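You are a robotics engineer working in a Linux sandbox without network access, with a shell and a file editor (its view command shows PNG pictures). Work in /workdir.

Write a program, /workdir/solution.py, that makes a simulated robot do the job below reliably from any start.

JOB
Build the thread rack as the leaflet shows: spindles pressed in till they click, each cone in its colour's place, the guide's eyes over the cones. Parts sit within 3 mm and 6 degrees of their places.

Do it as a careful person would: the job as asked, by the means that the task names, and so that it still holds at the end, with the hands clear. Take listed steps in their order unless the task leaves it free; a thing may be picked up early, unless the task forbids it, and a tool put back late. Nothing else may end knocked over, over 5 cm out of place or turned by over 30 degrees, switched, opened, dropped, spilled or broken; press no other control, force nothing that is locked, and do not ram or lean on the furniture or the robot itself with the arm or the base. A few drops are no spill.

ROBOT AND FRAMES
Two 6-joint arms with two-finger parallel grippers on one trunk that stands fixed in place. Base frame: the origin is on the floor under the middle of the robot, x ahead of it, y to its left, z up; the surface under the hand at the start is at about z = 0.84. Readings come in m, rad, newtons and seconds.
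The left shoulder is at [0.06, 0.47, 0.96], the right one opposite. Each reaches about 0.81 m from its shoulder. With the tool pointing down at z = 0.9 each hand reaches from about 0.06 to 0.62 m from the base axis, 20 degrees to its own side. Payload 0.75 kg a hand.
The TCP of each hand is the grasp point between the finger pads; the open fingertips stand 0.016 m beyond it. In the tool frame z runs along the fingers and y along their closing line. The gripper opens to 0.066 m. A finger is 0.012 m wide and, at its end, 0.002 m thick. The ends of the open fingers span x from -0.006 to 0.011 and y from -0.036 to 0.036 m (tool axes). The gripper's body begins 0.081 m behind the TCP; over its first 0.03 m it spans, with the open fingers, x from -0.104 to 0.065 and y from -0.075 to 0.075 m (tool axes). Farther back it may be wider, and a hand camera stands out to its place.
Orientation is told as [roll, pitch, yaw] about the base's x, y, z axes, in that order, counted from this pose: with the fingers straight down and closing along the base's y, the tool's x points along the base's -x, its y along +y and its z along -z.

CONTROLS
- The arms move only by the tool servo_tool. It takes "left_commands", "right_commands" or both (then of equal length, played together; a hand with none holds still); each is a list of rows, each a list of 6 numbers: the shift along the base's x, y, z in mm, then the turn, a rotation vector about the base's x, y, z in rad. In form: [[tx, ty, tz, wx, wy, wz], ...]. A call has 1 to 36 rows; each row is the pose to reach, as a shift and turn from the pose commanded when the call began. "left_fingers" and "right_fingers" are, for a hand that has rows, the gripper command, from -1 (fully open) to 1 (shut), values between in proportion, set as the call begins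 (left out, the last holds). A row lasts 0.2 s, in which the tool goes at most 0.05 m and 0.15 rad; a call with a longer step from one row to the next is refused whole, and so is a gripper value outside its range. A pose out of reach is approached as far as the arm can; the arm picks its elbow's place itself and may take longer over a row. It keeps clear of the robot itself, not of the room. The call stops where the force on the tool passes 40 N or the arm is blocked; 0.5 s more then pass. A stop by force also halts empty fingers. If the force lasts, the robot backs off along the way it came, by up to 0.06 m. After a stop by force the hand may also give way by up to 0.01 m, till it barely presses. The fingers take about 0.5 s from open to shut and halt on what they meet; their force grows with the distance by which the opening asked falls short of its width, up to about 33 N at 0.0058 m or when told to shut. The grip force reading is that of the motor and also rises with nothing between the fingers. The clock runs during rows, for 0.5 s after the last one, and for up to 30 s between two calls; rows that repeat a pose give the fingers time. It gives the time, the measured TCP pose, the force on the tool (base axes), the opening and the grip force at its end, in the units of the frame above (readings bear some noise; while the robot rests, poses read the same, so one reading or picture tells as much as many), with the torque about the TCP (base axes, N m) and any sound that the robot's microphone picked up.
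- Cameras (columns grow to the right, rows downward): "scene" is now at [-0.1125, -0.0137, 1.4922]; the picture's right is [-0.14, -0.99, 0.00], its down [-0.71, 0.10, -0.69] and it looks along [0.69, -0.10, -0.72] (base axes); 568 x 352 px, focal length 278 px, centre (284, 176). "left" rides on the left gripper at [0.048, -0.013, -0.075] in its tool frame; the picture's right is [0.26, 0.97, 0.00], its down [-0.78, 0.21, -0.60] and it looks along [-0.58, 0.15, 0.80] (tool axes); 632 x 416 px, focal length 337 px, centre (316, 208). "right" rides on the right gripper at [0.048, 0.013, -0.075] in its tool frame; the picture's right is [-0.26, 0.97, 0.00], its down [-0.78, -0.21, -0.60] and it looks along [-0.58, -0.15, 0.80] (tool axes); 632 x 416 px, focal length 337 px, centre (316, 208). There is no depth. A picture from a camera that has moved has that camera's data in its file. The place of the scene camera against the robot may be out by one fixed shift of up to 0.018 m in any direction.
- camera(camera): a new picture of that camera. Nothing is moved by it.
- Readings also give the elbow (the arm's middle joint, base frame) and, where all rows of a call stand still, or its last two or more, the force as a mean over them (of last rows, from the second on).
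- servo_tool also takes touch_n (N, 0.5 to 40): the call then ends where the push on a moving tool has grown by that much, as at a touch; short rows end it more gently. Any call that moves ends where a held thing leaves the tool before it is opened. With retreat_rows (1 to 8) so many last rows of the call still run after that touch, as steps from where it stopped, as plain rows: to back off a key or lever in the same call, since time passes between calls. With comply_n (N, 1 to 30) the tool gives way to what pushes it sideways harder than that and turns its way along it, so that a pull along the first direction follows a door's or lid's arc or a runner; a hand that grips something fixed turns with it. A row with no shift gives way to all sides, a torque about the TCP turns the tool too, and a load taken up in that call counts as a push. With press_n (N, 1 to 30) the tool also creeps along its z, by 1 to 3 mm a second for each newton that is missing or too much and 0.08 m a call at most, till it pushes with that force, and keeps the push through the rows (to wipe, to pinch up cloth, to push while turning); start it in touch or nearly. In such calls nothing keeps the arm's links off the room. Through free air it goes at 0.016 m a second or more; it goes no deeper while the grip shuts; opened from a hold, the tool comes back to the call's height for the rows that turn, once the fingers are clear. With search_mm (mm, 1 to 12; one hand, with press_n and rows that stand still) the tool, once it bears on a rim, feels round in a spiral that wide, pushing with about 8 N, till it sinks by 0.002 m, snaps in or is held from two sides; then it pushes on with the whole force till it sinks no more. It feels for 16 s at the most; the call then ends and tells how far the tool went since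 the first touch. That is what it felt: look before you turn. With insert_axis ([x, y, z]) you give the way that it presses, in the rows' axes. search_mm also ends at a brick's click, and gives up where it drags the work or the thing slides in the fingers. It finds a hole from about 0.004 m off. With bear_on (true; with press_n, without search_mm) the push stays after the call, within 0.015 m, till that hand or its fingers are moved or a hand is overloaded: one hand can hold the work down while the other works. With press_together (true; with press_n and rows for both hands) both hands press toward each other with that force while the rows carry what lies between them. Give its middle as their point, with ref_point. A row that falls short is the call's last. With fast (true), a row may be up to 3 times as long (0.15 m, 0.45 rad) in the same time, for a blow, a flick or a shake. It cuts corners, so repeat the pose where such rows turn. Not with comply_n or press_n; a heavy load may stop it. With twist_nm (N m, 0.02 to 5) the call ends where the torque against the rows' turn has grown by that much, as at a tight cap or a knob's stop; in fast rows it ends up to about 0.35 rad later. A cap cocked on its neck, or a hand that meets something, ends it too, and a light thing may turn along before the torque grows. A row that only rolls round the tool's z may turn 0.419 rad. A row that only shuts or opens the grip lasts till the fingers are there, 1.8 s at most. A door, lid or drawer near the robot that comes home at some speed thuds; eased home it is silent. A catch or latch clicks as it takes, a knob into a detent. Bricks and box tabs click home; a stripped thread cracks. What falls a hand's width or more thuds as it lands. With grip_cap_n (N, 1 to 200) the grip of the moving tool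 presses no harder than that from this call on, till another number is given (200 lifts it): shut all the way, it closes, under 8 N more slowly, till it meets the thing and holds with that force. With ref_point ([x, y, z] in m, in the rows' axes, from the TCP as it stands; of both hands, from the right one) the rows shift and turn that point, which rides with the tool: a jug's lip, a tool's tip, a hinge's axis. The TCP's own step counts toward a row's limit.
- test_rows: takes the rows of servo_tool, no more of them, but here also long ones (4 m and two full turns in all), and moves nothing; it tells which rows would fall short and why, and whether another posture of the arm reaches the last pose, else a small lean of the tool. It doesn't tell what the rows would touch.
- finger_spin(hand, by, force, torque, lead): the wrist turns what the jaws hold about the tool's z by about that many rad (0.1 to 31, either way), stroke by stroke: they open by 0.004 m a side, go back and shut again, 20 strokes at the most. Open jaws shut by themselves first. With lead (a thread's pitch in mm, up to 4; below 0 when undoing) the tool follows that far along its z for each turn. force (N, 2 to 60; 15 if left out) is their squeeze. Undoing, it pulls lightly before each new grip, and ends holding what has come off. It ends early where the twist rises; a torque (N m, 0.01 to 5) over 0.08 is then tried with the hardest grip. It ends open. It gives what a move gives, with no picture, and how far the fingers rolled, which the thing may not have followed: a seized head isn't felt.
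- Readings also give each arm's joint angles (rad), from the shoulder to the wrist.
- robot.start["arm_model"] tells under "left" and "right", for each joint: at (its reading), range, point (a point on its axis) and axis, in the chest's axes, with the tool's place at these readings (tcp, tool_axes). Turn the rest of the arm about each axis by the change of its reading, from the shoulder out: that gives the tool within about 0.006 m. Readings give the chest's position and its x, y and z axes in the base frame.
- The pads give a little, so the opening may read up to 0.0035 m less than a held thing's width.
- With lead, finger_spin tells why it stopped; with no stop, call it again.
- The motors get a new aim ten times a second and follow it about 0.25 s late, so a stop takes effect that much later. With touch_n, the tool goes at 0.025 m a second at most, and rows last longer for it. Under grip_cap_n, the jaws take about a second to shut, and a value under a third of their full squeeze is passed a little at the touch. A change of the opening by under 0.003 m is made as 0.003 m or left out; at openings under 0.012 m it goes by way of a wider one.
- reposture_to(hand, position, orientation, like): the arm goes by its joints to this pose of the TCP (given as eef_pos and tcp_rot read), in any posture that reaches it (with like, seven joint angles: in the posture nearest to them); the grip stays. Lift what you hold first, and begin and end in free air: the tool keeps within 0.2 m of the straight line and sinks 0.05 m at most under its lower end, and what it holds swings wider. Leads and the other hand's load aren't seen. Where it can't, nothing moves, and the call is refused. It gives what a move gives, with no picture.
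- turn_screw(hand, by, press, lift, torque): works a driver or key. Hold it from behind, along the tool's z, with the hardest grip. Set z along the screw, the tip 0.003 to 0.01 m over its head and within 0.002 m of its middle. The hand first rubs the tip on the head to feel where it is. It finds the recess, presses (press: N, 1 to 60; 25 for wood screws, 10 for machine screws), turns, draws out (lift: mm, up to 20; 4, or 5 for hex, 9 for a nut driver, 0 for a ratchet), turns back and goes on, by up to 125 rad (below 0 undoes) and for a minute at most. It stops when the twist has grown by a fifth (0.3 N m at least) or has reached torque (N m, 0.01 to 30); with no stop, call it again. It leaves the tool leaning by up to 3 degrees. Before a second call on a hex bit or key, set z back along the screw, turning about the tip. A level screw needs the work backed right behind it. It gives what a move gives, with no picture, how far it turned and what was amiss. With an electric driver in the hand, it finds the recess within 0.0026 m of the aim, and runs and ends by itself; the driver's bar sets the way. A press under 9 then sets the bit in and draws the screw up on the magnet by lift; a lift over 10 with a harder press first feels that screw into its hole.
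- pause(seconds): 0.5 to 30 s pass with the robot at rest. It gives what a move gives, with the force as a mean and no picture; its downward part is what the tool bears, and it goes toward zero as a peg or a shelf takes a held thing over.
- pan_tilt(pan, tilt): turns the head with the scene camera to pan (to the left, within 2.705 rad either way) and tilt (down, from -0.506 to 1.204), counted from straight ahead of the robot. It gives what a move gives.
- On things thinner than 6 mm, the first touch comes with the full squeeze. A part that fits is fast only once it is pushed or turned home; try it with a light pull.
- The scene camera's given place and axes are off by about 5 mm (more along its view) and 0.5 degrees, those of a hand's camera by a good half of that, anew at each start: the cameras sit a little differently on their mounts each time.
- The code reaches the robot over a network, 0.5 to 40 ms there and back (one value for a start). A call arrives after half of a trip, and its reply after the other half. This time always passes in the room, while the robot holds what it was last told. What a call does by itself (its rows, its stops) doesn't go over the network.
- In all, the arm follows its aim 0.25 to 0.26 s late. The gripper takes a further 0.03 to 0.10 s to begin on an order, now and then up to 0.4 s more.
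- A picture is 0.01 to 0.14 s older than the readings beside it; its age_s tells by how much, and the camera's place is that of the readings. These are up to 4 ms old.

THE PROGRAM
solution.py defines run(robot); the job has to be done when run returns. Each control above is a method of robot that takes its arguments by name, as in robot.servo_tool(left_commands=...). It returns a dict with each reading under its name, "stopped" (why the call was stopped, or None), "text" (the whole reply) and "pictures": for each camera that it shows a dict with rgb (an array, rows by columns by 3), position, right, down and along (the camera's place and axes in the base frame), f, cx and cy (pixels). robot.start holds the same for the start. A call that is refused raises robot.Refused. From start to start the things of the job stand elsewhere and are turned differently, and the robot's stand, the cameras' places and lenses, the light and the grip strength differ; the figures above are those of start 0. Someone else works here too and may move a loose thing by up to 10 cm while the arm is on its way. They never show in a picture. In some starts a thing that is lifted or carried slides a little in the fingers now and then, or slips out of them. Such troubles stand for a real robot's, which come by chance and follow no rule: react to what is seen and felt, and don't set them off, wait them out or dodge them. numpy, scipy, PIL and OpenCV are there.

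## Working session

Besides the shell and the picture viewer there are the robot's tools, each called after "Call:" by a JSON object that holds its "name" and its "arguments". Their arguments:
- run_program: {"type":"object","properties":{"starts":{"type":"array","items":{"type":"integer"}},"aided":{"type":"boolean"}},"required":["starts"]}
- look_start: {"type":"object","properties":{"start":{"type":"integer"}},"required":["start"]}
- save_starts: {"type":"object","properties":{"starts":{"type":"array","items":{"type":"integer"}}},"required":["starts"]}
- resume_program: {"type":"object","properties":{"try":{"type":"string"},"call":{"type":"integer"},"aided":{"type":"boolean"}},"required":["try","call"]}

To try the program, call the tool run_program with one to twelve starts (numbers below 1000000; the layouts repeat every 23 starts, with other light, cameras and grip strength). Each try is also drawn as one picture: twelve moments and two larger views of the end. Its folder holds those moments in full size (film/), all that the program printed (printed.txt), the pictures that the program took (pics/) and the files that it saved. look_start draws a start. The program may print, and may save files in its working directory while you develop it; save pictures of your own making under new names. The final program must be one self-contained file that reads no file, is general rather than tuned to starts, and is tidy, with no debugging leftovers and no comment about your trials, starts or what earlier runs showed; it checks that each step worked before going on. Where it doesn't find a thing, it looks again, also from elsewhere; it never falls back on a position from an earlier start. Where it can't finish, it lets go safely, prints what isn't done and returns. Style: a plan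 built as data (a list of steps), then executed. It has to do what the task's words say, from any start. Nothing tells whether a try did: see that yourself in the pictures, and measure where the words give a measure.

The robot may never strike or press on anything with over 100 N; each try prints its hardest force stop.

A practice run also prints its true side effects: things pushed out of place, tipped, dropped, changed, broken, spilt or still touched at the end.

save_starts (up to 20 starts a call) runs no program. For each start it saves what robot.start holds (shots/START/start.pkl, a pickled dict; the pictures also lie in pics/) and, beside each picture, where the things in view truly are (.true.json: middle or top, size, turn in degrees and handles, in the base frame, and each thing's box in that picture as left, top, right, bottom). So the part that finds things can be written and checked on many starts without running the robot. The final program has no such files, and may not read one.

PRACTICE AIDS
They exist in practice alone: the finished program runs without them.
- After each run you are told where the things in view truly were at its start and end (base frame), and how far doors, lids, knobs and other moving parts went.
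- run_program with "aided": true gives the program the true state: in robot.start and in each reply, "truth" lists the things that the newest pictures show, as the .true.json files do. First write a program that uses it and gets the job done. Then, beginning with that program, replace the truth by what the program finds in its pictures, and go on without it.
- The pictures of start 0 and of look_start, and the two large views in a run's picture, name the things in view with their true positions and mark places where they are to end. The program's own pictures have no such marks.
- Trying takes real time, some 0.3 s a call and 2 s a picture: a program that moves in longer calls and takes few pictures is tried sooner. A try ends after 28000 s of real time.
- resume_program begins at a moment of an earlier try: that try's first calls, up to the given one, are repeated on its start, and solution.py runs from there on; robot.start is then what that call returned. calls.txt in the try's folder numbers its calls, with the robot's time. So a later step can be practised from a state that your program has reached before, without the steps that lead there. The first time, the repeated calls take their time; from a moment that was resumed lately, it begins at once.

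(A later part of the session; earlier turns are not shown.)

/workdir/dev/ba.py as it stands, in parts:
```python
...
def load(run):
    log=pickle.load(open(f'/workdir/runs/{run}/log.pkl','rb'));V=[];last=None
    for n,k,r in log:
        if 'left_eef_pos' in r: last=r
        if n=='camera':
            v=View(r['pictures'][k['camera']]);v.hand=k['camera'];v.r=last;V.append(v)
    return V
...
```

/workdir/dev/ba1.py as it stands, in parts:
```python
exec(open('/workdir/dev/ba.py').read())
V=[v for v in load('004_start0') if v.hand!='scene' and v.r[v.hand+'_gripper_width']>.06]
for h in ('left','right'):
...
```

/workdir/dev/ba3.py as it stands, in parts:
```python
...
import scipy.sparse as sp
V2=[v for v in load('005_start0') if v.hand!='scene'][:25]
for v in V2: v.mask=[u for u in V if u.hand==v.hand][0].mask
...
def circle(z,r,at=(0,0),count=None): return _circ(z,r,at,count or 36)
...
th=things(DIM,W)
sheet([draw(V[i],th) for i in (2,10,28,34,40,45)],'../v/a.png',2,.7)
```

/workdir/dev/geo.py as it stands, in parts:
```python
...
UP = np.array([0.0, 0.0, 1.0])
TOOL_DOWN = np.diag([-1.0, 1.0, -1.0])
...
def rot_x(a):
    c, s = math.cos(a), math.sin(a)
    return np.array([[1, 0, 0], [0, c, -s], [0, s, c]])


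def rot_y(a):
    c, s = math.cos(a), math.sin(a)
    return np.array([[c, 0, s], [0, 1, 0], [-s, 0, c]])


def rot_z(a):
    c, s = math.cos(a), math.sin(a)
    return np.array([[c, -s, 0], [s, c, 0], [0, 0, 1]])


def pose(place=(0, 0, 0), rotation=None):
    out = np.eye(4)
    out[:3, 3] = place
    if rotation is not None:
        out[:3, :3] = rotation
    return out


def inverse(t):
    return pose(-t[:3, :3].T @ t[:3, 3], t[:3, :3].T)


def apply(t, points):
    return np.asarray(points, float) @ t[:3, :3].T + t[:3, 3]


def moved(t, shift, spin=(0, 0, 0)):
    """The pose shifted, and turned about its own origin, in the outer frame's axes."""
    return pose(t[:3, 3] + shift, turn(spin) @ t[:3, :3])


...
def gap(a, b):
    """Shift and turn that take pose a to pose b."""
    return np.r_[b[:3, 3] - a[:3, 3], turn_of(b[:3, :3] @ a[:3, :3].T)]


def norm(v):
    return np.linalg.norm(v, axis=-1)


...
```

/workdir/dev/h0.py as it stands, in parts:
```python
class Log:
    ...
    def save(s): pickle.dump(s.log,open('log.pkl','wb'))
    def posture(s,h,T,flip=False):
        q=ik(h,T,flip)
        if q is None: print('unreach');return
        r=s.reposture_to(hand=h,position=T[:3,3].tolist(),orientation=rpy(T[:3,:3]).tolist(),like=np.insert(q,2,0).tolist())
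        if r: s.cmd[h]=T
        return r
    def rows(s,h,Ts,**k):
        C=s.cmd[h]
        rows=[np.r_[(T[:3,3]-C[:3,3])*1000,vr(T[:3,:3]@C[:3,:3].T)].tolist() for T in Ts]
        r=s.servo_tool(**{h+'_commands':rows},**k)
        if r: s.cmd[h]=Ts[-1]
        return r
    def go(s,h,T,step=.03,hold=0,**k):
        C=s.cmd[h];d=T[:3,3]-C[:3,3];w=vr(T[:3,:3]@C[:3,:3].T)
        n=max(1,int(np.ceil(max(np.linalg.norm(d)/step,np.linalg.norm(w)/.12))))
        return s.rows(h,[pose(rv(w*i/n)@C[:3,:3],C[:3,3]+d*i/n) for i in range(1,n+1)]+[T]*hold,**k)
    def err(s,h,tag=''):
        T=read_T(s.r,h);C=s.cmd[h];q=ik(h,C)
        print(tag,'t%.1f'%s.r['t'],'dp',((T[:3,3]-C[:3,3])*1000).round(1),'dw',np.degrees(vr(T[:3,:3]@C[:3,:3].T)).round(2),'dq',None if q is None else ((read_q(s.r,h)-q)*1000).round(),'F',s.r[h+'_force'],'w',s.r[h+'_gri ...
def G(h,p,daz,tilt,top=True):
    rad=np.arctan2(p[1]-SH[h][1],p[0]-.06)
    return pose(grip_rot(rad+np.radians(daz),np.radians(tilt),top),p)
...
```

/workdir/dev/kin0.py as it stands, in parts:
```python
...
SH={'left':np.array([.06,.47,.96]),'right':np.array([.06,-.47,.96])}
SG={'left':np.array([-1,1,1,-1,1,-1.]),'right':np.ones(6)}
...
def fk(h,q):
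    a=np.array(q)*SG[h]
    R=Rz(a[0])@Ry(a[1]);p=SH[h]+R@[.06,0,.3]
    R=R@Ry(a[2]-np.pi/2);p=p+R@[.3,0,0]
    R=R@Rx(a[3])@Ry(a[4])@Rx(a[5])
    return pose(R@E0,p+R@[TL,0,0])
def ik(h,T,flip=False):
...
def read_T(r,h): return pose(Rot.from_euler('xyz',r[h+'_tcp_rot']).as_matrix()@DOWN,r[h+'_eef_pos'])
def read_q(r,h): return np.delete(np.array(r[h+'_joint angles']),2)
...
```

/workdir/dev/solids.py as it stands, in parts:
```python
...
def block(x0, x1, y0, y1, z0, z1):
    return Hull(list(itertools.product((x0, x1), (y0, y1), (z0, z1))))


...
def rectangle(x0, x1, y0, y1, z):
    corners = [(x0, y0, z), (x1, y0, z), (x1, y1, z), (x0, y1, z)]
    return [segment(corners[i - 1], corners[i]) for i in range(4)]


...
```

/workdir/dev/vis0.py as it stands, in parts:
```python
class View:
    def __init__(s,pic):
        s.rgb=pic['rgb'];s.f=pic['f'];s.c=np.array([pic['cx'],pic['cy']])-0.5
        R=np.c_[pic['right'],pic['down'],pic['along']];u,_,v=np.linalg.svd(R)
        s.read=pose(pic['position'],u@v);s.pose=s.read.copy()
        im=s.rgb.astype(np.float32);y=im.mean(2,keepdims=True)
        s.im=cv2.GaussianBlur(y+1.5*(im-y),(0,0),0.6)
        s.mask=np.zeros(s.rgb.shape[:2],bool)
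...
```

```bash
cd /workdir/dev; cat > ke2.py <<'E'
import kin0,pickle,numpy as np
exec(open('geo.py').read())
np.set_printoptions(precision=1,suppress=True,linewidth=190)
DIM,W,V=pickle.load(open('ba3_2.2.pkl','rb'))
def chain(h,q):
    a=q*kin0.SG[h];S=kin0.SH[h];ax=[];pt=[]
    R=rot_z(a[0]);ax+=[UP,R[:,1]];pt+=[S,S];R=R@rot_y(a[1]);p=S+R@[.06,0,.3];ax+=[R[:,1]];pt+=[p];e=p
    R=R@rot_y(a[2]-np.pi/2);p=p+R@[.3,0,0];ax+=[R[:,0]];R=R@rot_x(a[3]);ax+=[R[:,1]];R=R@rot_y(a[4]);ax+=[R[:,0]];pt+=[p,p,p];R=R@rot_x(a[5])
    T=pose(p+R@[.1997,0,0],R@kin0.E0);ax=np.array(ax);pt=np.array(pt)
    J=np.r_[np.cross(ax,T[:3,3]-pt).T,ax.T]
    ms=[(1,.8,S+.68*(e-S)),(2,.75,(e+p)/2),(5,.65,apply(T,[-.008,0,-.11]))]
    tau=np.array([sum(np.dot(ax[j],np.cross(c-pt[j],-UP*9.8*m)) for k,m,c in ms if k>=j) for j in range(6)])
    return T,J,tau
for h in('right','left'):
    D=[(p,rd,kin0.read_q(r,h),kin0.read_T(r,h)) for hh,p,rd,r in V if hh==h]
    M=[inverse(T)@rd for p,rd,q,T in D];m=M[-1] if h=='left' else M[-4]
    for name in ('off','off+sag','off+sag+play'):
        A=[];Y=[]
        for p,rd,q,T in D:
            Tr=rd@inverse(m);y=gap(Tr,p@inverse(m))
            if norm(y[:3])>.012: continue
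            _,J,tau=chain(h,q);R=Tr[:3,:3]
            cols=[J*.02,np.block([[R,0*R],[0*R,R]])*.003,np.eye(6)[:,:3]*.001]
            if 'sag' in name: cols+=[(J*tau*[0,.005,.005,.03,.03,.03])]
            if 'play' in name: cols+=[(J*np.tanh(tau/.05)*.01)[:,3:]]
            A.append(np.hstack(cols));Y.append(y)
        A=np.array(A);Y=np.array(Y);w=np.ones(len(A));sc=np.array([1,1,1,.15,.15,.15])/.0005
        for it in range(6):
            Aw=(A*sc[:,None]*w[:,None,None]).reshape(-1,A.shape[2]);x=np.linalg.solve(Aw.T@Aw+np.eye(A.shape[2]),Aw.T@(Y*sc*w[:,None]).ravel())
            r=Y-A@x;w=1/np.sqrt(1+(norm(r*sc)/3)**2)
        print(h,name,'med',np.median(np.abs(r),0)*1e3,'p90',np.percentile(np.abs(r),90,axis=0)*1e3);print('   ',x)
    print(tau)
E
python3 ke2.py
```

```text
right off med [0.3 0.3 0.2 1.7 1.9 0.8] p90 [0.5 0.6 0.7 5.4 5.4 1.7]
    [-0.  -0.2 -0.1  0.5 -0.8 -0.5 -0.6  0.2 -0.3  0.5 -1.7 -0.1 -3.9  0.2 -1.6]
right off+sag med [0.3 0.3 0.2 1.6 1.4 0.7] p90 [0.6 0.5 0.7 5.3 5.5 1.5]
    [-0.  -0.1 -0.4  0.6 -0.8 -0.6 -0.5  0.2 -0.2  0.6 -0.7 -0.1 -4.1  0.1 -1.1  0.  -0.   0.3  0.3  0.2 -0. ]
right off+sag+play med [0.3 0.3 0.2 1.7 1.4 0.6] p90 [0.6 0.5 0.7 5.1 5.5 1.4]
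    [-0.  -0.1 -0.3  0.6 -0.8 -0.6 -0.5  0.2 -0.2  0.7 -0.7 -0.1 -4.1  0.1 -1.1  0.  -0.   0.3  0.3  0.2 -0.  -0.2 -0.  -0.1]
[0.  2.7 3.1 0.3 0.  0. ]
left off med [0.3 0.3 0.3 1.5 1.3 1.3] p90 [0.5 0.8 0.9 3.1 5.1 2.2]
    [ 0.2 -0.2 -0.3 -0.8 -0.5 -1.   0.4 -0.4  0.8  0.1 -0.  -0.1 -2.9  1.1 -1.4]
left off+sag med [0.3 0.3 0.4 1.1 1.5 1.2] p90 [0.6 0.7 0.9 3.  4.6 2.3]
    [ 0.2 -0.  -0.6 -0.7 -0.5 -1.1  0.2 -0.4  0.7  0.2 -0.7 -0.2 -2.9  1.1 -1.4  0.  -0.   0.4 -0.3 -0.2 -0. ]
left off+sag+play med [0.3 0.3 0.3 0.7 1.1 1.3] p90 [0.6 0.8 0.8 2.8 4.8 2.5]
    [ 0.2 -0.  -0.6 -0.8 -0.6 -1.   0.3 -0.4  0.6  0.1 -0.6 -0.2 -2.8  1.2 -1.5  0.  -0.   0.4 -0.1 -0.6 -0.  -0.1  0.5 -0. ]
[ 0.   3.3  3.3 -0.   0.4  0. ]
```

```bash
cd /workdir/dev; cat > e3.py <<'E'
def run(robot):
    L=Log(robot);h='right'
    T=G(h,(.49,-.09,.98),-20,35)
    L.posture(h,G(h,(.40,-.22,1.10),-20,35))
    L.go(h,T);L.err(h,'arr')
    for s in (.5,.5,1,2,4,8): L.pause(seconds=s);L.err(h,'pause')
    for i in range(4): L.go(h,T);L.err(h,'hold')
    q0=ik(h,T)
    for sgn in (1,-1):
        for i in range(8):
            q0=q0+sgn*.004;L.go(h,fk(h,q0));L.err(h,'stair%d'%sgn)
    rng=np.random.default_rng(0)
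    for amp,n in ((.02,8),(.02,16),(0,8)):
      for k in range(4):
        L.go(h,fk(h,q0+rng.choice([-1,1],6)*.04))
        L.rows(h,[fk(h,q0+amp*(1-i/n)*(-1)**(i//2)*np.array([.4,1,-1,.6,.6,.6])) for i in range(n)]+[fk(h,q0)]);L.err(h,'dith%d'%n)
    T=G(h,(.40,-.2,.90),-20,20)
    L.go(h,G(h,(.40,-.2,.98),-20,20),right_fingers=1);L.go(h,T);L.err(h,'above')
    for tn in (2,5):
        r=L.go(h,G(h,(.40,-.2,.84),-20,20),step=.005,touch_n=tn);L.err(h,'touch');print(r['text'][:200].split('\n')[:2],r['right_eef_pos'])
        r=L.servo_tool(right_commands=[[0]*6]*2);print(r['right_eef_pos'],r['right_force'])
        r=L.servo_tool(right_commands=[[0,0,20,0,0,0],[0,0,40,0,0,0]]);print(r['right_eef_pos'],r['right_force'],r['right_tcp_rot'])
        L.posture(h,T);L.err(h,'repost')
    print(L.test_rows(right_commands=[[300,0,0,0,0,0]])['text'])
    print(L.test_rows(right_commands=[[0,0,0,0,0,0]]))
    L.save()
E
cat kin0.py h0.py e3.py > ../solution.py
```

```text
(no output)
```

Call:
{"name": "run_program", "arguments": {"starts": [0], "aided": true}}

```text
start 0: the program ran to its end; ended at 82 s after 64 calls; force stops 0; side effects: none; picture: runs/006_start0/film.png
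truly, at the start (base frame, m): cone pad middle [0.33, 0.235, 0.855], turned 109.0 degrees; cone holder middle [0.515, -0.251, 0.869], turned -86.0 degrees; cone pad middle [0.39, 0.335, 0.844], turned -67.0 degrees; cone holder middle [0.397, -0.29, 0.869], turned -49.0 degrees; cone pad middle [0.606, 0.165, 0.855], turned 38.0 degrees; cone holder middle [0.622, -0.303, 0.865], turned 106.0 degrees; cone of thread middle [0.555, -0.37, 0.904], turned -90.0 degrees; cone of thread middle [0.321, -0.546, 0.863], turned -173.0 degrees; cone of thread middle [0.46, -0.37, 0.904], turned -90.0 degrees; square mast middle [0.51, 0.235, 0.951], turned -90.0 degrees; thread guide middle [0.374, -0.09, 0.862], turned -90.0 degrees; spindle middle [0.365, 0.09, 0.896], turned -90.0 degrees; spindle middle [0.46, 0.09, 0.896], turned -90.0 degrees; spindle middle [0.555, 0.09, 0.896], turned -90.0 degrees; thread kit board middle [0.46, -0.09, 0.86], turned -90.0 degrees; thread rack base middle [0.525, -0.09, 0.873], turned -90.0 degrees
truly, at the end (base frame, m): cone pad middle [0.33, 0.235, 0.855], turned 109.0 degrees; cone pad middle [0.39, 0.335, 0.844], turned -67.0 degrees; cone holder middle [0.397, -0.29, 0.869], turned -49.0 degrees; cone pad middle [0.606, 0.165, 0.855], turned 38.0 degrees; cone holder middle [0.622, -0.303, 0.865], turned 106.0 degrees; cone of thread middle [0.555, -0.37, 0.904], turned -90.0 degrees; cone of thread middle [0.321, -0.546, 0.863], turned -173.0 degrees; cone of thread middle [0.46, -0.37, 0.904], turned -90.0 degrees; square mast middle [0.51, 0.235, 0.951], turned -90.0 degrees; thread guide middle [0.374, -0.09, 0.862], turned -90.0 degrees; spindle middle [0.365, 0.09, 0.896], turned -90.0 degrees; spindle middle [0.46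, 0.09, 0.896], turned -90.0 degrees; spindle middle [0.555, 0.09, 0.896], turned -90.0 degrees; thread kit board middle [0.46, -0.09, 0.86], turned -90.0 degrees; thread rack base middle [0.525, -0.09, 0.873], turned -90.0 degrees; leaflet middle [0.779, -0.107, 0.973], turned -90.0 degrees
ure reaches the last pose from here; it does with the tool turned by [0.157, -0.489, 0.0] rad about the base axes)
{'stopped': None, 'text': 'every row is in reach', 'every row is in reach': '', 'truth': [{'name': 'cone pad', 'centre': [0.33, 0.235, 0.855], 'size': [0.056, 0.056, 0.009], 'yaw': 109.0, 'tilt': 0, 'foot_top_z': [0.851, 0.86]}, {'name': 'cone holder', 'centre': [0.515, -0.251, 0.869], 'size': [0.038, 0.038, 0.036], 'yaw': -86.0, 'tilt': 0, 'foot_top_z': [0.851, 0.887]}, {'name': 'cone pad', 'centre': [0.39, 0.335, 0.844], 'size': [0.056, 0.056, 0.009], 'yaw': -67.0, 'tilt': 0, 'foot_top_z': [0.84, 0.849]}, {'name': 'cone holder', 'centre': [0.397, -0.29, 0.869], 'size': [0.038, 0.038, 0.036], 'yaw': -49.0, 'tilt': 0, 'foot_top_z': [0.851, 0.887]}, {'name': 'cone pad', 'centre': [0.606, 0.165, 0.855], 'size': [0.056, 0.056, 0.009], 'yaw': 38.0, 'tilt': 0, 'foot_top_z': [0.851, 0.86]}, {'name': 'cone holder', 'centre': [0.622, -0.303, 0.865], 'size': [0.038, 0.038, 0.036], 'yaw': 106.0, 'tilt': 29, 'foot_top_z': [0.837, 0.892]}, {'name': 'cone of thread', 'centre': [0.555, -0.37, 0.904], 'size': [0.055, 0.055, 0.106], 'yaw': -90.0, 'tilt': 0, 'foot_top_z': [0.851, 0.957]}, {'name': 'cone of thread', 'centre': [0.321, -0.546, 0.863], 'size': [0.055, 0.055, 0.106], 'yaw': -173.0, 'tilt': 96, 'foot_top_z': [0.819, 0.907]}, {'name': 'cone of thread', 'centre': [0.46, -0.37, 0.904], 'size': [0.055, 0.055, 0.106], 'yaw': -90.0, 'tilt': 0, 'foot_top_z': [0.851, 0.957]}, {'name':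 'square mast', 'centre': [0.51, 0.235, 0.951], 'size': [0.012, 0.012, 0.2], 'yaw': -90.0, 'tilt': 0, 'foot_top_z': [0.851, 1.051]}, {'name': 'thread guide', 'centre': [0.374, -0.09, 0.862], 'size': [0.188, 0.084, 0.022], 'yaw': -90.0, 'tilt': 0, 'foot_top_z': [0.851, 0.873]}, {'name': 'spindle', 'centre': [0.365, 0.09, 0.896], 'size': [0.01, 0.01, 0.09], 'yaw': -90.0, 'tilt': 0, 'foot_top_z': [0.851, 0.941]}, {'name': 'spindle', 'centre': [0.46, 0.09, 0.896], 'size': [0.01, 0.01, 0.09], 'yaw': -90.0, 'tilt': 0, 'foot_top_z': [0.851, 0.941]}, {'name': 'spindle', 'centre': [0.555, 0.09, 0.896], 'size': [0.01, 0.01, 0.09], 'yaw': -90.0, 'tilt': 0, 'foot_top_z': [0.851, 0.941]}, {'name': 'thread kit board', 'centre': [0.46, -0.09, 0.86], 'size': [0.72, 0.3, 0.041], 'yaw': -90.0, 'tilt': 0, 'foot_top_z': [0.84, 0.881]}, {'name': 'thread rack base', 'centre': [0.525, -0.09, 0.873], 'size': [0.25, 0.12, 0.044], 'yaw': -90.0, 'tilt': 0, 'foot_top_z': [0.851, 0.895]}], 'pictures': {}}
```

```bash
cd /workdir; sed 's/ w 0.*//; s/dw \[[^]]*\] //' runs/006_start0/printed.txt | cut -c1-330
```

```text
arr t5.2 dp [ -3.2  -7.7 -10. ] dq [-5. -1. 25.  2.  6.  3.] F [-4.0, -4.7, -0.9]
pause t6.2 dp [ -2.9  -6.7 -10.4] dq [-5.  2. 22.  2.  4.  3.] F [-4.2, -6.4, -0.4]
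pause t7.2 dp [ -2.8  -6.5 -10.3] dq [-5.  2. 22.  2.  4.  3.] F [-5.4, -5.5, -0.8]
pause t8.7 dp [ -2.7  -6.2 -10.2] dq [-5.  2. 20.  2.  4.  3.] F [-4.5, -5.4, -1.1]
pause t11.2 dp [-2.6 -5.9 -9.8] dq [-5.  4. 20.  2.  4.  3.] F [-5.2, -5.5, -1.2]
pause t15.7 dp [-2.5 -5.5 -9.6] dq [-3.  4. 17.  2.  6.  3.] F [-6.1, -6.4, -0.8]
pause t24.2 dp [-2.2 -4.4 -9.5] dq [-3.  6. 13.  2.  6.  2.] F [-2.0, -3.3, 0.0]
hold t24.9 dp [-2.2 -4.4 -9.5] dq [-3.  6. 13.  2.  6.  2.] F [-3.0, -2.9, 0.5]
hold t25.6 dp [-2.2 -4.3 -9.6] dq [-3.  6. 13.  2.  6.  2.] F [-2.5, -2.9, 0.1]
hold t26.3 dp [-2.2 -4.3 -9.6] dq [-3.  6. 13.  2.  6.  2.] F [-2.5, -2.5, 0.4]
hold t27.0 dp [-2.2 -4.2 -9.6] dq [-3.  6. 13.  2.  6.  2.] F [-1.7, -3.0, 0.2]
stair1 t27.7 dp [ 0.1 -4.6 -6. ] dq [-7.  2. 13.  0. -5. -2.] F [1.0, 0.3, 2.0]
stair1 t28.4 dp [-0.3 -3.3 -5.4] dq [-4.  3. 14. -4. -7.  4.] F [0.2, -0.1, 2.9]
stair1 t29.2 dp [ 0.  -3.6 -7.9] dq [-3. 10. 10. -8. -2.  5.] F [-1.8, -2.5, 1.1]
stair1 t29.9 dp [ 1.3 -4.2 -8.3] dq [-5. 13.  6. -7.  1.  1.] F [-2.8, -3.6, 1.0]
stair1 t30.6 dp [ 1.4 -2.7 -7.1] dq [-4. 10.  5. -7. -5.  2.] F [1.5, 1.2, 2.4]
stair1 t31.3 dp [ 0.7 -2.2 -7.1] dq [-5. 12.  1.  1.  0. -2.] F [-0.5, -1.9, 0.1]
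stair1 t32.0 dp [ 1.5 -2.7 -6.7] dq [-5. 11.  3. -3. -4. -0.] F [1.2, -0.5, 2.4]
stair1 t32.7 dp [ 1.1 -3.4 -7.4] dq [-6. 11.  7. -5. -7.  1.] F [-0.3, -1.3, 1.4]
stair-1 t33.4 dp [ -2.2  -3.1 -12.7] dq [-2. 16. 11.  2.  1.  3.] F [-1.3, -1.6, 0.9]
stair-1 t34.1 dp [ -5.1  -1.7 -16.5] dq [ 2. 20. 15.  4.  0.  5.] F [-1.1, -1.1, -1.0]
stair-1 t34.9 dp [ -5.9  -1.4 -19.7] dq [ 6. 24. 19. -2. -2.  6.] F [0.0, 0.8, -0.9]
stair-1 t35.6 dp [ -5.9  -1.6 -21.9] dq [ 5. 28. 16.  0.  2.  6.] F [-1.2, -1.5, -2.5]
stair-1 t36.4 dp [ -5.8  -1.5 -24.5] dq [ 6. 31. 19.  1. -1.  9.] F [1.6, 3.0, -1.8]
stair-1 t37.1 dp [ -4.9  -1.4 -25.8] dq [ 4. 35. 16. -2.  0. 11.] F [0.0, -0.1, -3.7]
stair-1 t37.8 dp [ -4.4  -0.5 -25.7] dq [ 5. 37. 13.  2.  0.  5.] F [2.0, 2.8, -2.3]
stair-1 t38.5 dp [ -4.2  -1.6 -27.6] dq [ 2. 37. 15.  2.  1.  5.] F [0.5, 1.6, -4.1]
dith8 t41.7 dp [ -1.4  -2.6 -18.2] dq [-2. 25. 12. -1. -1.  2.] F [3.3, 4.4, -0.5]
dith8 t45.0 dp [ -2.   -3.3 -16.5] dq [-2. 20. 15. -5. -1.  5.] F [1.3, -1.3, -1.3]
dith8 t48.4 dp [ -1.6  -3.1 -15.9] dq [-2. 22. 10.  0.  4. -4.] F [-0.4, -0.2, 0.3]
dith8 t51.4 dp [ -2.7  -3.2 -15.9] dq [-2. 18. 15.  2.  3.  2.] F [-3.3, -2.7, -2.2]
REFUSED servo_tool row 1 steps farther than a row can; nothing moved
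dith16 t52.3 dp [-1.  -0.5 -6.8] dq [-2. 10.  6.  2. -8. -4.] F [-0.6, 0.1, 2.3]
REFUSED servo_tool row 1 steps farther than a row can; nothing moved
dith16 t53.6 dp [  1.9  -2.3 -27.7] dq [-5. 42.  6.  1.  4. -2.] F [-0.1, -0.7, -3.1]
REFUSED servo_tool row 1 steps farther than a row can; nothing moved
dith16 t54.5 dp [ -1.3   1.4 -25.9] dq [ 2. 41.  3.  7.  8.  5.] F [3.4, 3.0, -1.5]
dith16 t59.4 dp [ -1.4  -2.9 -16. ] dq [-2. 22.  6.  2.  4. -2.] F [-0.4, -0.3, -0.7]
dith8 t62.6 dp [ -1.8  -3.2 -23.2] dq [-2. 36.  3.  4. 15. -2.] F [0.0, 0.3, -3.5]
dith8 t65.6 dp [ -2.7   0.5 -18.7] dq [ 4. 32. -2.  7. 11.  5.] F [6.0, 6.6, -0.3]
REFUSED servo_tool row 1 steps farther than a row can; nothing moved
dith8 t66.5 dp [-2.7 -0.3 -5.1] dq [ 2.  4.  6.  4. -1.  8.] F [0.6, -0.7, 2.4]
dith8 t69.5 dp [ -6.3  -1.9 -26.2] dq [ 5. 29. 27. -1. -4.  2.] F [1.2, 0.8, -3.2]
above t72.2 dp [-2.3 -1.  -0.7] dq [ 3.  1.  0.  3.  8. -8.] F [1.0, -0.7, 1.9]
STOPPED stopped in row 10 (right hand): the force on the tool changed by as much as was asked; the commanded pose now lies on the row's line, as far along as the tool got
touch t74.6 dp [-1.1 -0.2 25.2] dq [ -1. -56. -21.  39.  73. -53.] F [2.2, 1.7, 0.3]
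['t: 74.6', 'left_eef_pos: [0.3422, 0.6985, 1.0774]'] [0.3989, -0.2002, 0.8652]
[0.3982, -0.2021, 0.8652] [1.9, 1.8, 0.3]
[0.3943, -0.205, 0.897] [-0.2, 0.6, -4.3] [0.018, 0.314, -2.821]
repost t77.2 dp [-1.8 -1.  -2.9] dq [ 1.  4.  2.  0.  3. -1.] F [-0.3, 0.2, 2.6]
STOPPED stopped in row 9 (right hand): the force on the tool changed by as much as was asked; the commanded pose now lies on the row's line, as far along as the tool got
touch t79.5 dp [-0.4 -0.5 25.3] dq [  1. -53. -25.  27.  80. -32.] F [1.5, 1.6, 0.3]
['t: 79.5', 'left_eef_pos: [0.3422, 0.6985, 1.0775]'] [0.3996, -0.2005, 0.8653]
[0.398, -0.2012, 0.8654] [2.5, 2.3, 0.8]
[0.3955, -0.2035, 0.898] [0.3, 0.1, -3.4] [0.018, 0.312, -2.817]
repost t82.1 dp [-1.7 -0.8 -2.8] dq [ 1.  6.  0.  2.  4. -3.] F [0.2, -0.2, 2.5]
right hand would fall short: row 1 (row 1: joint 2, 6 at its end (1 is at the shoulder); short by 0.036 m and 0.0 rad; no clear posture reaches the last pose from here; it does with the tool turned by [0.157, -0.489, 0.0] rad about the base axes)
{'stopped': None, 'text': 'every row is in reach', 'every row is in reach': '', 'truth': [{'name': 'cone pad', 'centre': [0.33, 0.235, 0.855], 'size': [0.056, 0.056, 0.009], 'yaw': 109.0, 'tilt': 0, 'foot_top_z': [0.851, 0.86]}, {'name': 'cone holder', 'centre': [0.515, -0.251, 0.869], 'size': [0.038, 0.038, 0.036], 'yaw': -86.0
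```

```bash
cd /workdir/dev; cat > kp.py <<'E'
import kin0,pickle,numpy as np
exec(open('geo.py').read())
s=open('ke2.py').read();exec(s[s.index('def chain'):s.index("for h in('right'")])
np.set_printoptions(precision=2,suppress=True,linewidth=190)
def series(run,h):
    log=pickle.load(open(f'../runs/{run}/log.pkl','rb'));C=None;out=[];qp=None
    for n,k,r in log:
        if n=='reposture_to' and k['hand']==h: C=pose(k['position'],Rotation.from_euler('xyz',k['orientation']).as_matrix()@TOOL_DOWN)
        elif n=='servo_tool' and h+'_commands' in k and C is not None:
            d=np.array(k[h+'_commands'][-1]);C=moved(C,d[:3]*.001,d[3:])
            if r['stopped']: C=None
        else: continue
        if C is None: continue
        T=kin0.read_T(r,h);qr=kin0.read_q(r,h);q=kin0.ik(h,T,qr[4]<0);qc=kin0.ik(h,C,qr[4]<0)
        if qc is None or abs(qr[4])<.3 or np.abs(q-qc).max()>.1: continue
        _,J,tg=chain(h,q);tau=J.T@np.r_[r[h+'_force'],r[h+'_wrist_torque']]
        out.append(((q-qc)*kin0.SG[h],tau,tg,(q-qp)*kin0.SG[h] if qp is not None else q*0,(q-qr)));qp=q
    return out
import matplotlib;matplotlib.use('Agg');import matplotlib.pyplot as plt
fig,ax=plt.subplots(3,6,figsize=(18,9))
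for h,c in(('right','r'),('left','b')):
    D=sum([series(r,h) for r in('004_start0','005_start0','006_start0')],[])
    e,tau,tg,dq,qq=[np.array(x) for x in zip(*D)]
    print(h,qq.mean(0)*1e3,qq.std(0)*1e3)
    for j in range(6):
        A=np.c_[e[:,j],tg[:,j],np.ones(len(e))];x=np.linalg.lstsq(A,tau[:,j],rcond=None)[0];print(j,x,np.std(A@x-tau[:,j]).round(3))
        ax[0,j].plot(e[:,j]*1e3,tau[:,j],c+'.');ax[1,j].plot(np.clip(dq[:,j]*1e3,-150,150),e[:,j]*1e3,c+'.');ax[2,j].scatter(tg[:,j],e[:,j]*1e3,c=np.where(dq[:,j]>0,'g','m'),s=8,marker='o' if c=='r' else 'x')
plt.tight_layout();plt.savefig('../v/a.png',dpi=90)
E
python3 kp.py
```

```text
Traceback (most recent call last):
  File "/workdir/dev/kp.py", line 19, in <module>
    import matplotlib;matplotlib.use('Agg');import matplotlib.pyplot as plt
    ^^^^^^^^^^^^^^^^^
ModuleNotFoundError: No module named 'matplotlib'
```

```bash
cd /workdir/dev; cat > plot.py <<'E'
import cv2,numpy as np
def panel(sets,w=300,h=240,title=''):
    im=np.full((h,w,3),255,np.uint8);X=np.concatenate([s[0] for s in sets]);Y=np.concatenate([s[1] for s in sets])
    x0,x1,y0,y1=X.min(),X.max()+1e-9,Y.min(),Y.max()+1e-9
    P=lambda x,y:(int(10+(x-x0)/(x1-x0)*(w-20)),int(h-18-(y-y0)/(y1-y0)*(h-36)))
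    cv2.line(im,P(x0,0),P(x1,0),(200,200,200));cv2.line(im,P(0,y0),P(0,y1),(200,200,200))
    for x,y,c in sets:
        for a,b in zip(x,y): cv2.circle(im,P(a,b),2,c,-1)
    cv2.putText(im,'%s y %.3g..%.3g'%(title,y0,y1),(4,12),0,.42,(0,0,0));cv2.putText(im,'x %.3g..%.3g'%(x0,x1),(4,h-4),0,.42,(0,0,0));cv2.rectangle(im,(0,0),(w-1,h-1),(0,0,0))
    return im
def grid(rows,out): cv2.imwrite(out,np.vstack([np.hstack(r) for r in rows]))
E
python3 - <<'E'
s=open('kp.py').read();s=s[:s.index('import matplotlib')]+'''
from plot import *
if __name__=='__main__':
  S={}
  for h,c in(('right',(0,0,255)),('left',(255,0,0))):
    D=sum([series(r,h) for r in('004_start0','005_start0','006_start0')],[])
    e,tau,tg,dq,qq=[np.array(x) for x in zip(*D)]
    print(h,qq.mean(0)*1e3,qq.std(0)*1e3)
    for j in range(6):
        A=np.c_[e[:,j],tg[:,j],np.ones(len(e))];x=np.linalg.lstsq(A,tau[:,j],rcond=None)[0];print(j,x,np.std(A@x-tau[:,j]).round(3))
        S.setdefault((0,j),[]).append((e[:,j]*1e3,tau[:,j],c));S.setdefault((1,j),[]).append((np.clip(dq[:,j]*1e3,-150,150),e[:,j]*1e3,c))
        for m,cc in((dq[:,j]>.015,(0,160,0)),(dq[:,j]<-.015,(200,0,200))): S.setdefault((2,j),[]).append((tg[m,j],e[m,j]*1e3,cc))
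  grid([[panel(S[i,j],title=['tau/e','e/dq','e/tg'][i]+str(j)) for j in range(6)] for i in range(3)],'../v/a.png')
'''
open('kp.py','w').write(s)
E
python3 kp.py
```

```text
right [-0.04 -1.32  1.31  0.62  0.42  0.35] [0.71 0.85 0.92 1.23 1.05 1.38]
0 [44.5   0.   -0.08] 0.484
1 [59.28  0.01 -0.89] 0.713
2 [105.32   0.36  -2.27] 0.841
3 [ 4.75  0.9  -0.09] 0.173
4 [ 7.08 -1.69  0.34] 0.693
5 [ 4.77 13.95  0.  ] 0.067
left [-0.19 -1.25  1.7   0.49  0.25  0.39] [0.75 0.88 1.07 1.55 1.07 1.6 ]
0 [14.16  0.    0.1 ] 0.217
1 [69.02 -0.06 -0.39] 0.814
2 [111.82  -0.55   0.69] 0.5
3 [-13.07   0.42   0.01] 0.138
4 [-43.8    1.1    0.16] 0.508
5 [  2.88 -23.41  -0.02] 0.039
```

View /workdir/v/a.png

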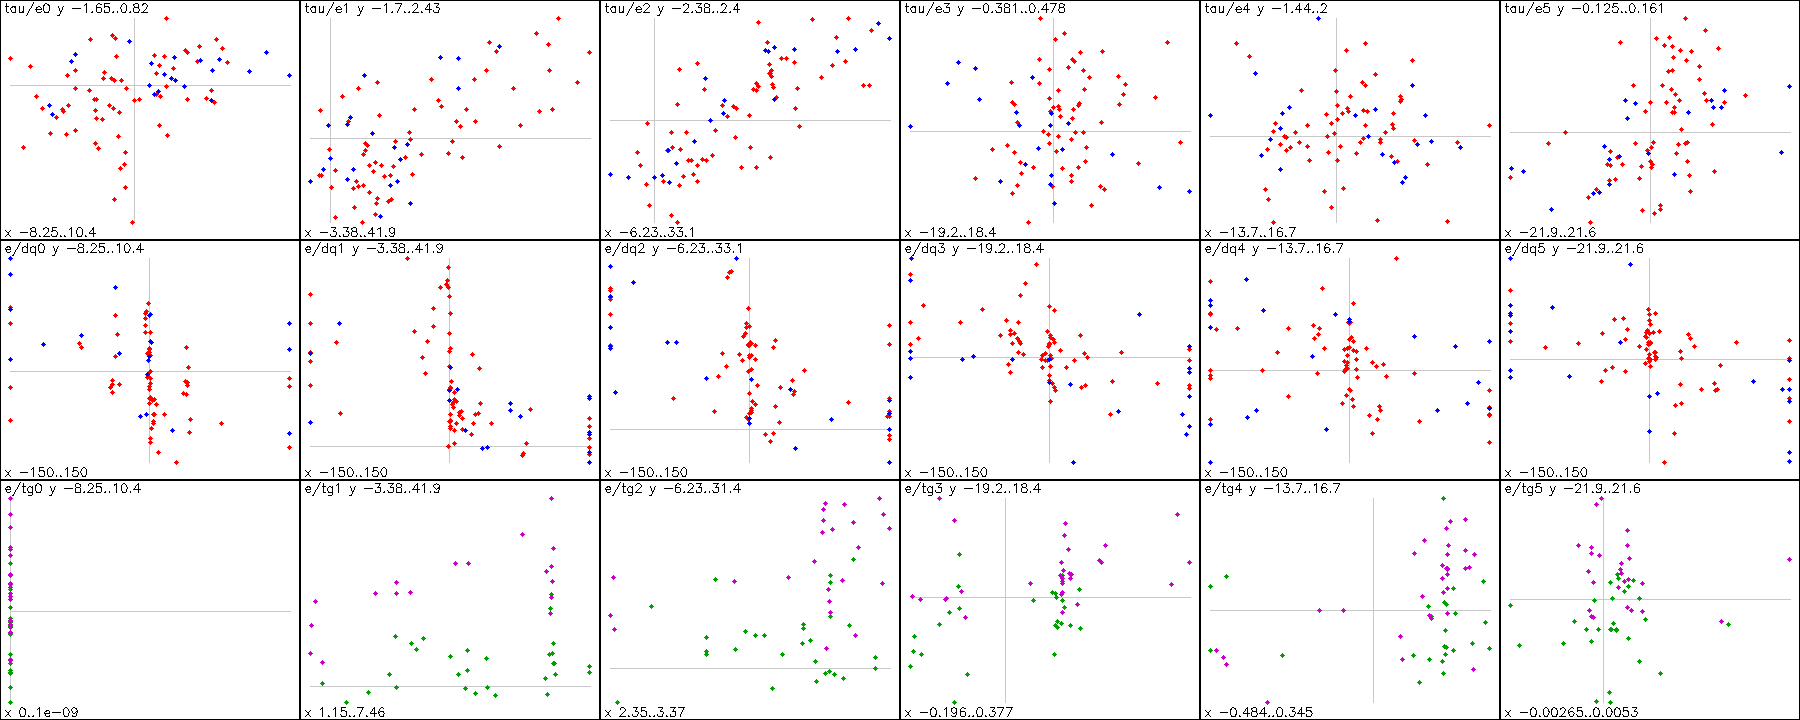

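```bash
cd /workdir/dev; cat > e4.py <<'E'
def run(robot):
    L=Log(robot);h='right'
    T=G(h,(.49,-.09,.98),-20,35)
    L.posture(h,G(h,(.40,-.22,1.10),-20,35))
    L.go(h,T);L.pause(seconds=30);L.pause(seconds=30)
    def e(tag):
        M=read_T(L.r,h);print(tag,((ik(h,M)-ik(h,L.cmd[h]))*1000).round(1),((M[:3,3]-T[:3,3])*1000).round(1))
    e('rest')
    for a in (.02,.1,.5,2):
        for i in range(6):
            L.go(h,pose(T[:3,:3],T[:3,3]+[0,0,a*.001*(i%2==0)]));e('wig%g'%a)
    for i in range(4):
        L.go(h,T,hold=10);e('hold')
    for i in range(5):
        L.go(h,T,right_fingers=-1+.3*(i%2==0));e('fing')
    for i in range(3):
        L.servo_tool(left_commands=[[0,0,20*(-1)**i,0,0,0]]*3);e('left')
    for i in range(6):
        L.go(h,pose(T[:3,:3],T[:3,3]+[0,0,.05]));L.go(h,T,step=.01,hold=2);e('rep')
    print('\n'*400+'end')
E
cat kin0.py h0.py e4.py > ../solution.py
```

```text
(no output)
```

Call:
{"name": "run_program", "arguments": {"starts": [0], "aided": true}}

```text
start 0: the program ran to its end; ended at 120 s after 52 calls; force stops 0; side effects: none; picture: runs/007_start0/film.png
truly, at the start (base frame, m): cone pad middle [0.33, 0.235, 0.855], turned 109.0 degrees; cone holder middle [0.515, -0.251, 0.869], turned -86.0 degrees; cone pad middle [0.39, 0.335, 0.844], turned -67.0 degrees; cone holder middle [0.397, -0.29, 0.869], turned -49.0 degrees; cone pad middle [0.606, 0.165, 0.855], turned 38.0 degrees; cone holder middle [0.622, -0.303, 0.865], turned 106.0 degrees; cone of thread middle [0.555, -0.37, 0.904], turned -90.0 degrees; cone of thread middle [0.321, -0.546, 0.863], turned -173.0 degrees; cone of thread middle [0.46, -0.37, 0.904], turned -90.0 degrees; square mast middle [0.51, 0.235, 0.951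], turned -90.0 degrees; thread guide middle [0.374, -0.09, 0.862], turned -90.0 degrees; spindle middle [0.365, 0.09, 0.896], turned -90.0 degrees; spindle middle [0.46, 0.09, 0.896], turned -90.0 degrees; spindle middle [0.555, 0.09, 0.896], turned -90.0 degrees; thread kit board middle [0.46, -0.09, 0.86], turned -90.0 degrees; thread rack base middle [0.525, -0.09, 0.873], turned -90.0 degrees
truly, at the end (base frame, m): cone pad middle [0.33, 0.235, 0.855], turned 109.0 degrees; cone holder middle [0.515, -0.251, 0.869], turned -86.0 degrees; cone pad middle [0.39, 0.335, 0.844], turned -67.0 degrees; cone holder middle [0.397, -0.29, 0.869], turned -49.0 degrees; cone pad middle [0.606, 0.165, 0.855], turned 38.0 degrees; cone of thread middle [0.555, -0.37, 0.904], turned -90.0 degrees; cone of thread middle [0.321, -0.546, 0.863], turned -173.0 degrees; cone of thread middle [0.46, -0.37, 0.904], turned -90.0 degrees; square mast middle [0.51, 0.235, 0.951], turned -90.0 degrees; thread guide middle [0.374, -0.09, 0.862], turned -90.0 degrees; spindle middle [0.365, 0.09, 0.896], turned -90.0 degrees; spindle middle [0.46, 0.09, 0.896], turned -90.0 degrees; spindle middle [0.555, 0.09, 0.896], turned -90.0 degrees; thread rack base middle [0.525, -0.09, 0.873], turned -90.0 degrees; thread kit board middle [0.46, -0.09, 0.86], turned -90.0 degrees; leaflet middle [0.779, -0.107, 0.973], turned -90.0 degrees
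4  3.9  7.7  0.4] [ -2.8  -3.1 -11.2]
wig0.1 [-0.5  9.6 12.6  3.8  7.4  0.6] [ -2.8  -3.1 -11.2]
wig0.1 [-0.8  9.8 12.4  4.3  6.  -0. ] [ -2.6  -2.9 -11.2]
wig0.1 [-0.9 10.1 12.2  4.4  5.8 -0.1] [ -2.5  -2.9 -11.2]
wig0.1 [-0.8 10.2 11.4  4.5  6.6 -0.3] [ -2.5  -2.8 -11.1]
wig0.1 [-0.9 10.5 11.2  4.6  6.4 -0.4] [ -2.4  -2.8 -11.1]
wig0.1 [-0.8 10.7 10.6  4.6  6.9 -0.4] [ -2.4  -2.7 -11.1]
wig0.5 [-0.9 11.3 11.3  4.3  5.6 -0. ] [ -2.3  -2.7 -11.1]
wig0.5 [-1.   9.7 12.9  2.1  3.  -0.2] [ -2.1  -2.8 -11. ]
wig0.5 [-0.7 10.6 13.2  1.5  1.9  0.7] [ -2.1  -2.6 -11. ]
wig0.5 [-0.6 10.6 11.9  1.9  3.3  0.3] [ -2.1  -2.5 -11.1]
wig0.5 [-0.6 10.9 13.   1.4  1.9  1. ] [ -2.1  -2.5 -11.1]
wig0.5 [-0.6 10.6 11.9  1.9  3.3  0.3] [ -2.1  -2.5 -11.1]
wig2 [-0.5 13.2 14.8  0.8  2.6  4. ] [ -2.4  -2.9 -11.6]
wig2 [-0.3 12.7  8.3  2.9  9.2  1. ] [ -2.2  -2.6 -11.5]
wig2 [-0.7 13.9 12.8  4.1  4.7 -0.4] [ -2.5  -2.7 -11.6]
wig2 [-0.1 12.6  8.2  2.9  9.5 -0.5] [ -2.3  -2.5 -11.4]
wig2 [-0.1 14.6 11.5  1.3  4.5  1.9] [ -2.2  -2.4 -11.3]
wig2 [-0.5 12.4  8.7  3.4  4.1 -1.1] [ -1.8  -1.9 -11. ]
hold [-0.4 12.5  9.9  2.9  2.9 -0.3] [ -1.9  -1.9 -11.4]
hold [-1.  13.4  8.2  5.2  4.9 -4.2] [ -1.8  -2.  -11.6]
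hold [-1.1 13.4  9.   5.   4.1 -4.1] [ -1.8  -2.1 -11.8]
hold [-1.3 13.4 10.1  4.8  3.1 -3.8] [ -1.8  -2.2 -12.1]
fing [-1.2 13.8  9.   2.7  4.8 -4.1] [ -1.6  -2.4 -12. ]
fing [-1.5 12.9 11.5  2.8 -5.3 -4. ] [ -1.   -1.4 -11.5]
fing [-2.  13.  11.3  2.6 -5.2 -5. ] [ -0.8  -1.6 -11.5]
fing [-1.1 13.5 10.9  2.9  0.5 -3.7] [ -1.6  -2.  -12.2]
fing [-1.2 14.4  9.2  2.4  2.9 -4.6] [ -1.4  -2.2 -12.2]
left [-1.2 14.4  9.2  2.4  2.9 -4.6] [ -1.4  -2.2 -12.2]
left [-1.2 14.4  9.4  2.3  2.6 -4.4] [ -1.4  -2.2 -12.3]
left [-1.2 14.4  9.4  2.3  2.6 -4.4] [ -1.4  -2.2 -12.3]
rep [-1.   5.9  6.7 -0.1  6.6 -2.7] [-1.2 -2.5 -6.6]
rep [-1.   9.8  0.   1.3  7.7 -5.9] [-0.3 -1.4 -6.4]
rep [ -1.   10.4  -2.6   4.7  10.7 -10.4] [-0.5 -1.1 -6.1]
rep [-0.5 11.3 -0.6  1.3  6.8 -6.2] [-0.3 -0.9 -6.9]
rep [-0.3  8.9  3.9  2.1  6.5 -6. ] [-1.2 -1.5 -7.3]
rep [-0.7 11.   0.9  0.4  5.9 -4.6] [-0.3 -1.2 -7.2]
















































































































































































































































































































































































































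end
```

```bash
cd /workdir; grep -v '^$' runs/007_start0/printed.txt | tr -s ' '
```

```text
rest [-0.7 8.4 14.6 2.7 4.6 0.5] [ -2.7 -3.2 -11.1]
wig0.02 [-0.7 8.4 14.6 2.7 4.6 0.5] [ -2.7 -3.2 -11.1]
wig0.02 [-0.7 8.4 14.6 2.7 4.6 0.5] [ -2.7 -3.2 -11.1]
wig0.02 [-0.6 8.3 15.2 2.5 4.2 0.9] [ -2.8 -3.2 -11.2]
wig0.02 [-0.7 9.3 12.8 3.9 7.5 0.3] [ -2.8 -3.2 -11.2]
wig0.02 [-0.7 9.3 12.9 3.9 7.5 0.3] [ -2.8 -3.2 -11.2]
wig0.02 [-0.5 9.5 12.4 3.9 7.7 0.4] [ -2.8 -3.1 -11.2]
wig0.1 [-0.5 9.6 12.6 3.8 7.4 0.6] [ -2.8 -3.1 -11.2]
wig0.1 [-0.8 9.8 12.4 4.3 6. -0. ] [ -2.6 -2.9 -11.2]
wig0.1 [-0.9 10.1 12.2 4.4 5.8 -0.1] [ -2.5 -2.9 -11.2]
wig0.1 [-0.8 10.2 11.4 4.5 6.6 -0.3] [ -2.5 -2.8 -11.1]
wig0.1 [-0.9 10.5 11.2 4.6 6.4 -0.4] [ -2.4 -2.8 -11.1]
wig0.1 [-0.8 10.7 10.6 4.6 6.9 -0.4] [ -2.4 -2.7 -11.1]
wig0.5 [-0.9 11.3 11.3 4.3 5.6 -0. ] [ -2.3 -2.7 -11.1]
wig0.5 [-1. 9.7 12.9 2.1 3. -0.2] [ -2.1 -2.8 -11. ]
wig0.5 [-0.7 10.6 13.2 1.5 1.9 0.7] [ -2.1 -2.6 -11. ]
wig0.5 [-0.6 10.6 11.9 1.9 3.3 0.3] [ -2.1 -2.5 -11.1]
wig0.5 [-0.6 10.9 13. 1.4 1.9 1. ] [ -2.1 -2.5 -11.1]
wig0.5 [-0.6 10.6 11.9 1.9 3.3 0.3] [ -2.1 -2.5 -11.1]
wig2 [-0.5 13.2 14.8 0.8 2.6 4. ] [ -2.4 -2.9 -11.6]
wig2 [-0.3 12.7 8.3 2.9 9.2 1. ] [ -2.2 -2.6 -11.5]
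wig2 [-0.7 13.9 12.8 4.1 4.7 -0.4] [ -2.5 -2.7 -11.6]
wig2 [-0.1 12.6 8.2 2.9 9.5 -0.5] [ -2.3 -2.5 -11.4]
wig2 [-0.1 14.6 11.5 1.3 4.5 1.9] [ -2.2 -2.4 -11.3]
wig2 [-0.5 12.4 8.7 3.4 4.1 -1.1] [ -1.8 -1.9 -11. ]
hold [-0.4 12.5 9.9 2.9 2.9 -0.3] [ -1.9 -1.9 -11.4]
hold [-1. 13.4 8.2 5.2 4.9 -4.2] [ -1.8 -2. -11.6]
hold [-1.1 13.4 9. 5. 4.1 -4.1] [ -1.8 -2.1 -11.8]
hold [-1.3 13.4 10.1 4.8 3.1 -3.8] [ -1.8 -2.2 -12.1]
fing [-1.2 13.8 9. 2.7 4.8 -4.1] [ -1.6 -2.4 -12. ]
fing [-1.5 12.9 11.5 2.8 -5.3 -4. ] [ -1. -1.4 -11.5]
fing [-2. 13. 11.3 2.6 -5.2 -5. ] [ -0.8 -1.6 -11.5]
fing [-1.1 13.5 10.9 2.9 0.5 -3.7] [ -1.6 -2. -12.2]
fing [-1.2 14.4 9.2 2.4 2.9 -4.6] [ -1.4 -2.2 -12.2]
left [-1.2 14.4 9.2 2.4 2.9 -4.6] [ -1.4 -2.2 -12.2]
left [-1.2 14.4 9.4 2.3 2.6 -4.4] [ -1.4 -2.2 -12.3]
left [-1.2 14.4 9.4 2.3 2.6 -4.4] [ -1.4 -2.2 -12.3]
rep [-1. 5.9 6.7 -0.1 6.6 -2.7] [-1.2 -2.5 -6.6]
rep [-1. 9.8 0. 1.3 7.7 -5.9] [-0.3 -1.4 -6.4]
rep [ -1. 10.4 -2.6 4.7 10.7 -10.4] [-0.5 -1.1 -6.1]
rep [-0.5 11.3 -0.6 1.3 6.8 -6.2] [-0.3 -0.9 -6.9]
rep [-0.3 8.9 3.9 2.1 6.5 -6. ] [-1.2 -1.5 -7.3]
rep [-0.7 11. 0.9 0.4 5.9 -4.6] [-0.3 -1.2 -7.2]
end
```

```bash
cd /workdir; python3 -c "
import cv2,numpy as np
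P='runs/004_start0/pics/'
ims=[]
for f in ['032','037','041']:
    im=cv2.imread(P+f+'_right.png');im=(255*(np.clip(im/120.,0,1))**.6).astype(np.uint8);im=cv2.resize(im,None,fx=1.5,fy=1.5)
    ims.append(im)
im=cv2.imread('runs/005_start0/pics/076_left.png')[:140,390:];im=(255*(np.clip(im/160.,0,1))**.6).astype(np.uint8);ims.append(cv2.resize(im,(948,624),interpolation=cv2.INTER_CUBIC))
for im in ims[:3]:
    for x in range(0,632,50):
        for y in range(0,416,50): cv2.circle(im,(int(x*1.5),int(y*1.5)),1,(0,255,0),-1)
cv2.imwrite('v/a.png',np.vstack([np.hstack(ims[:2]),np.hstack(ims[2:])]))"
```

```text
(no output)
```

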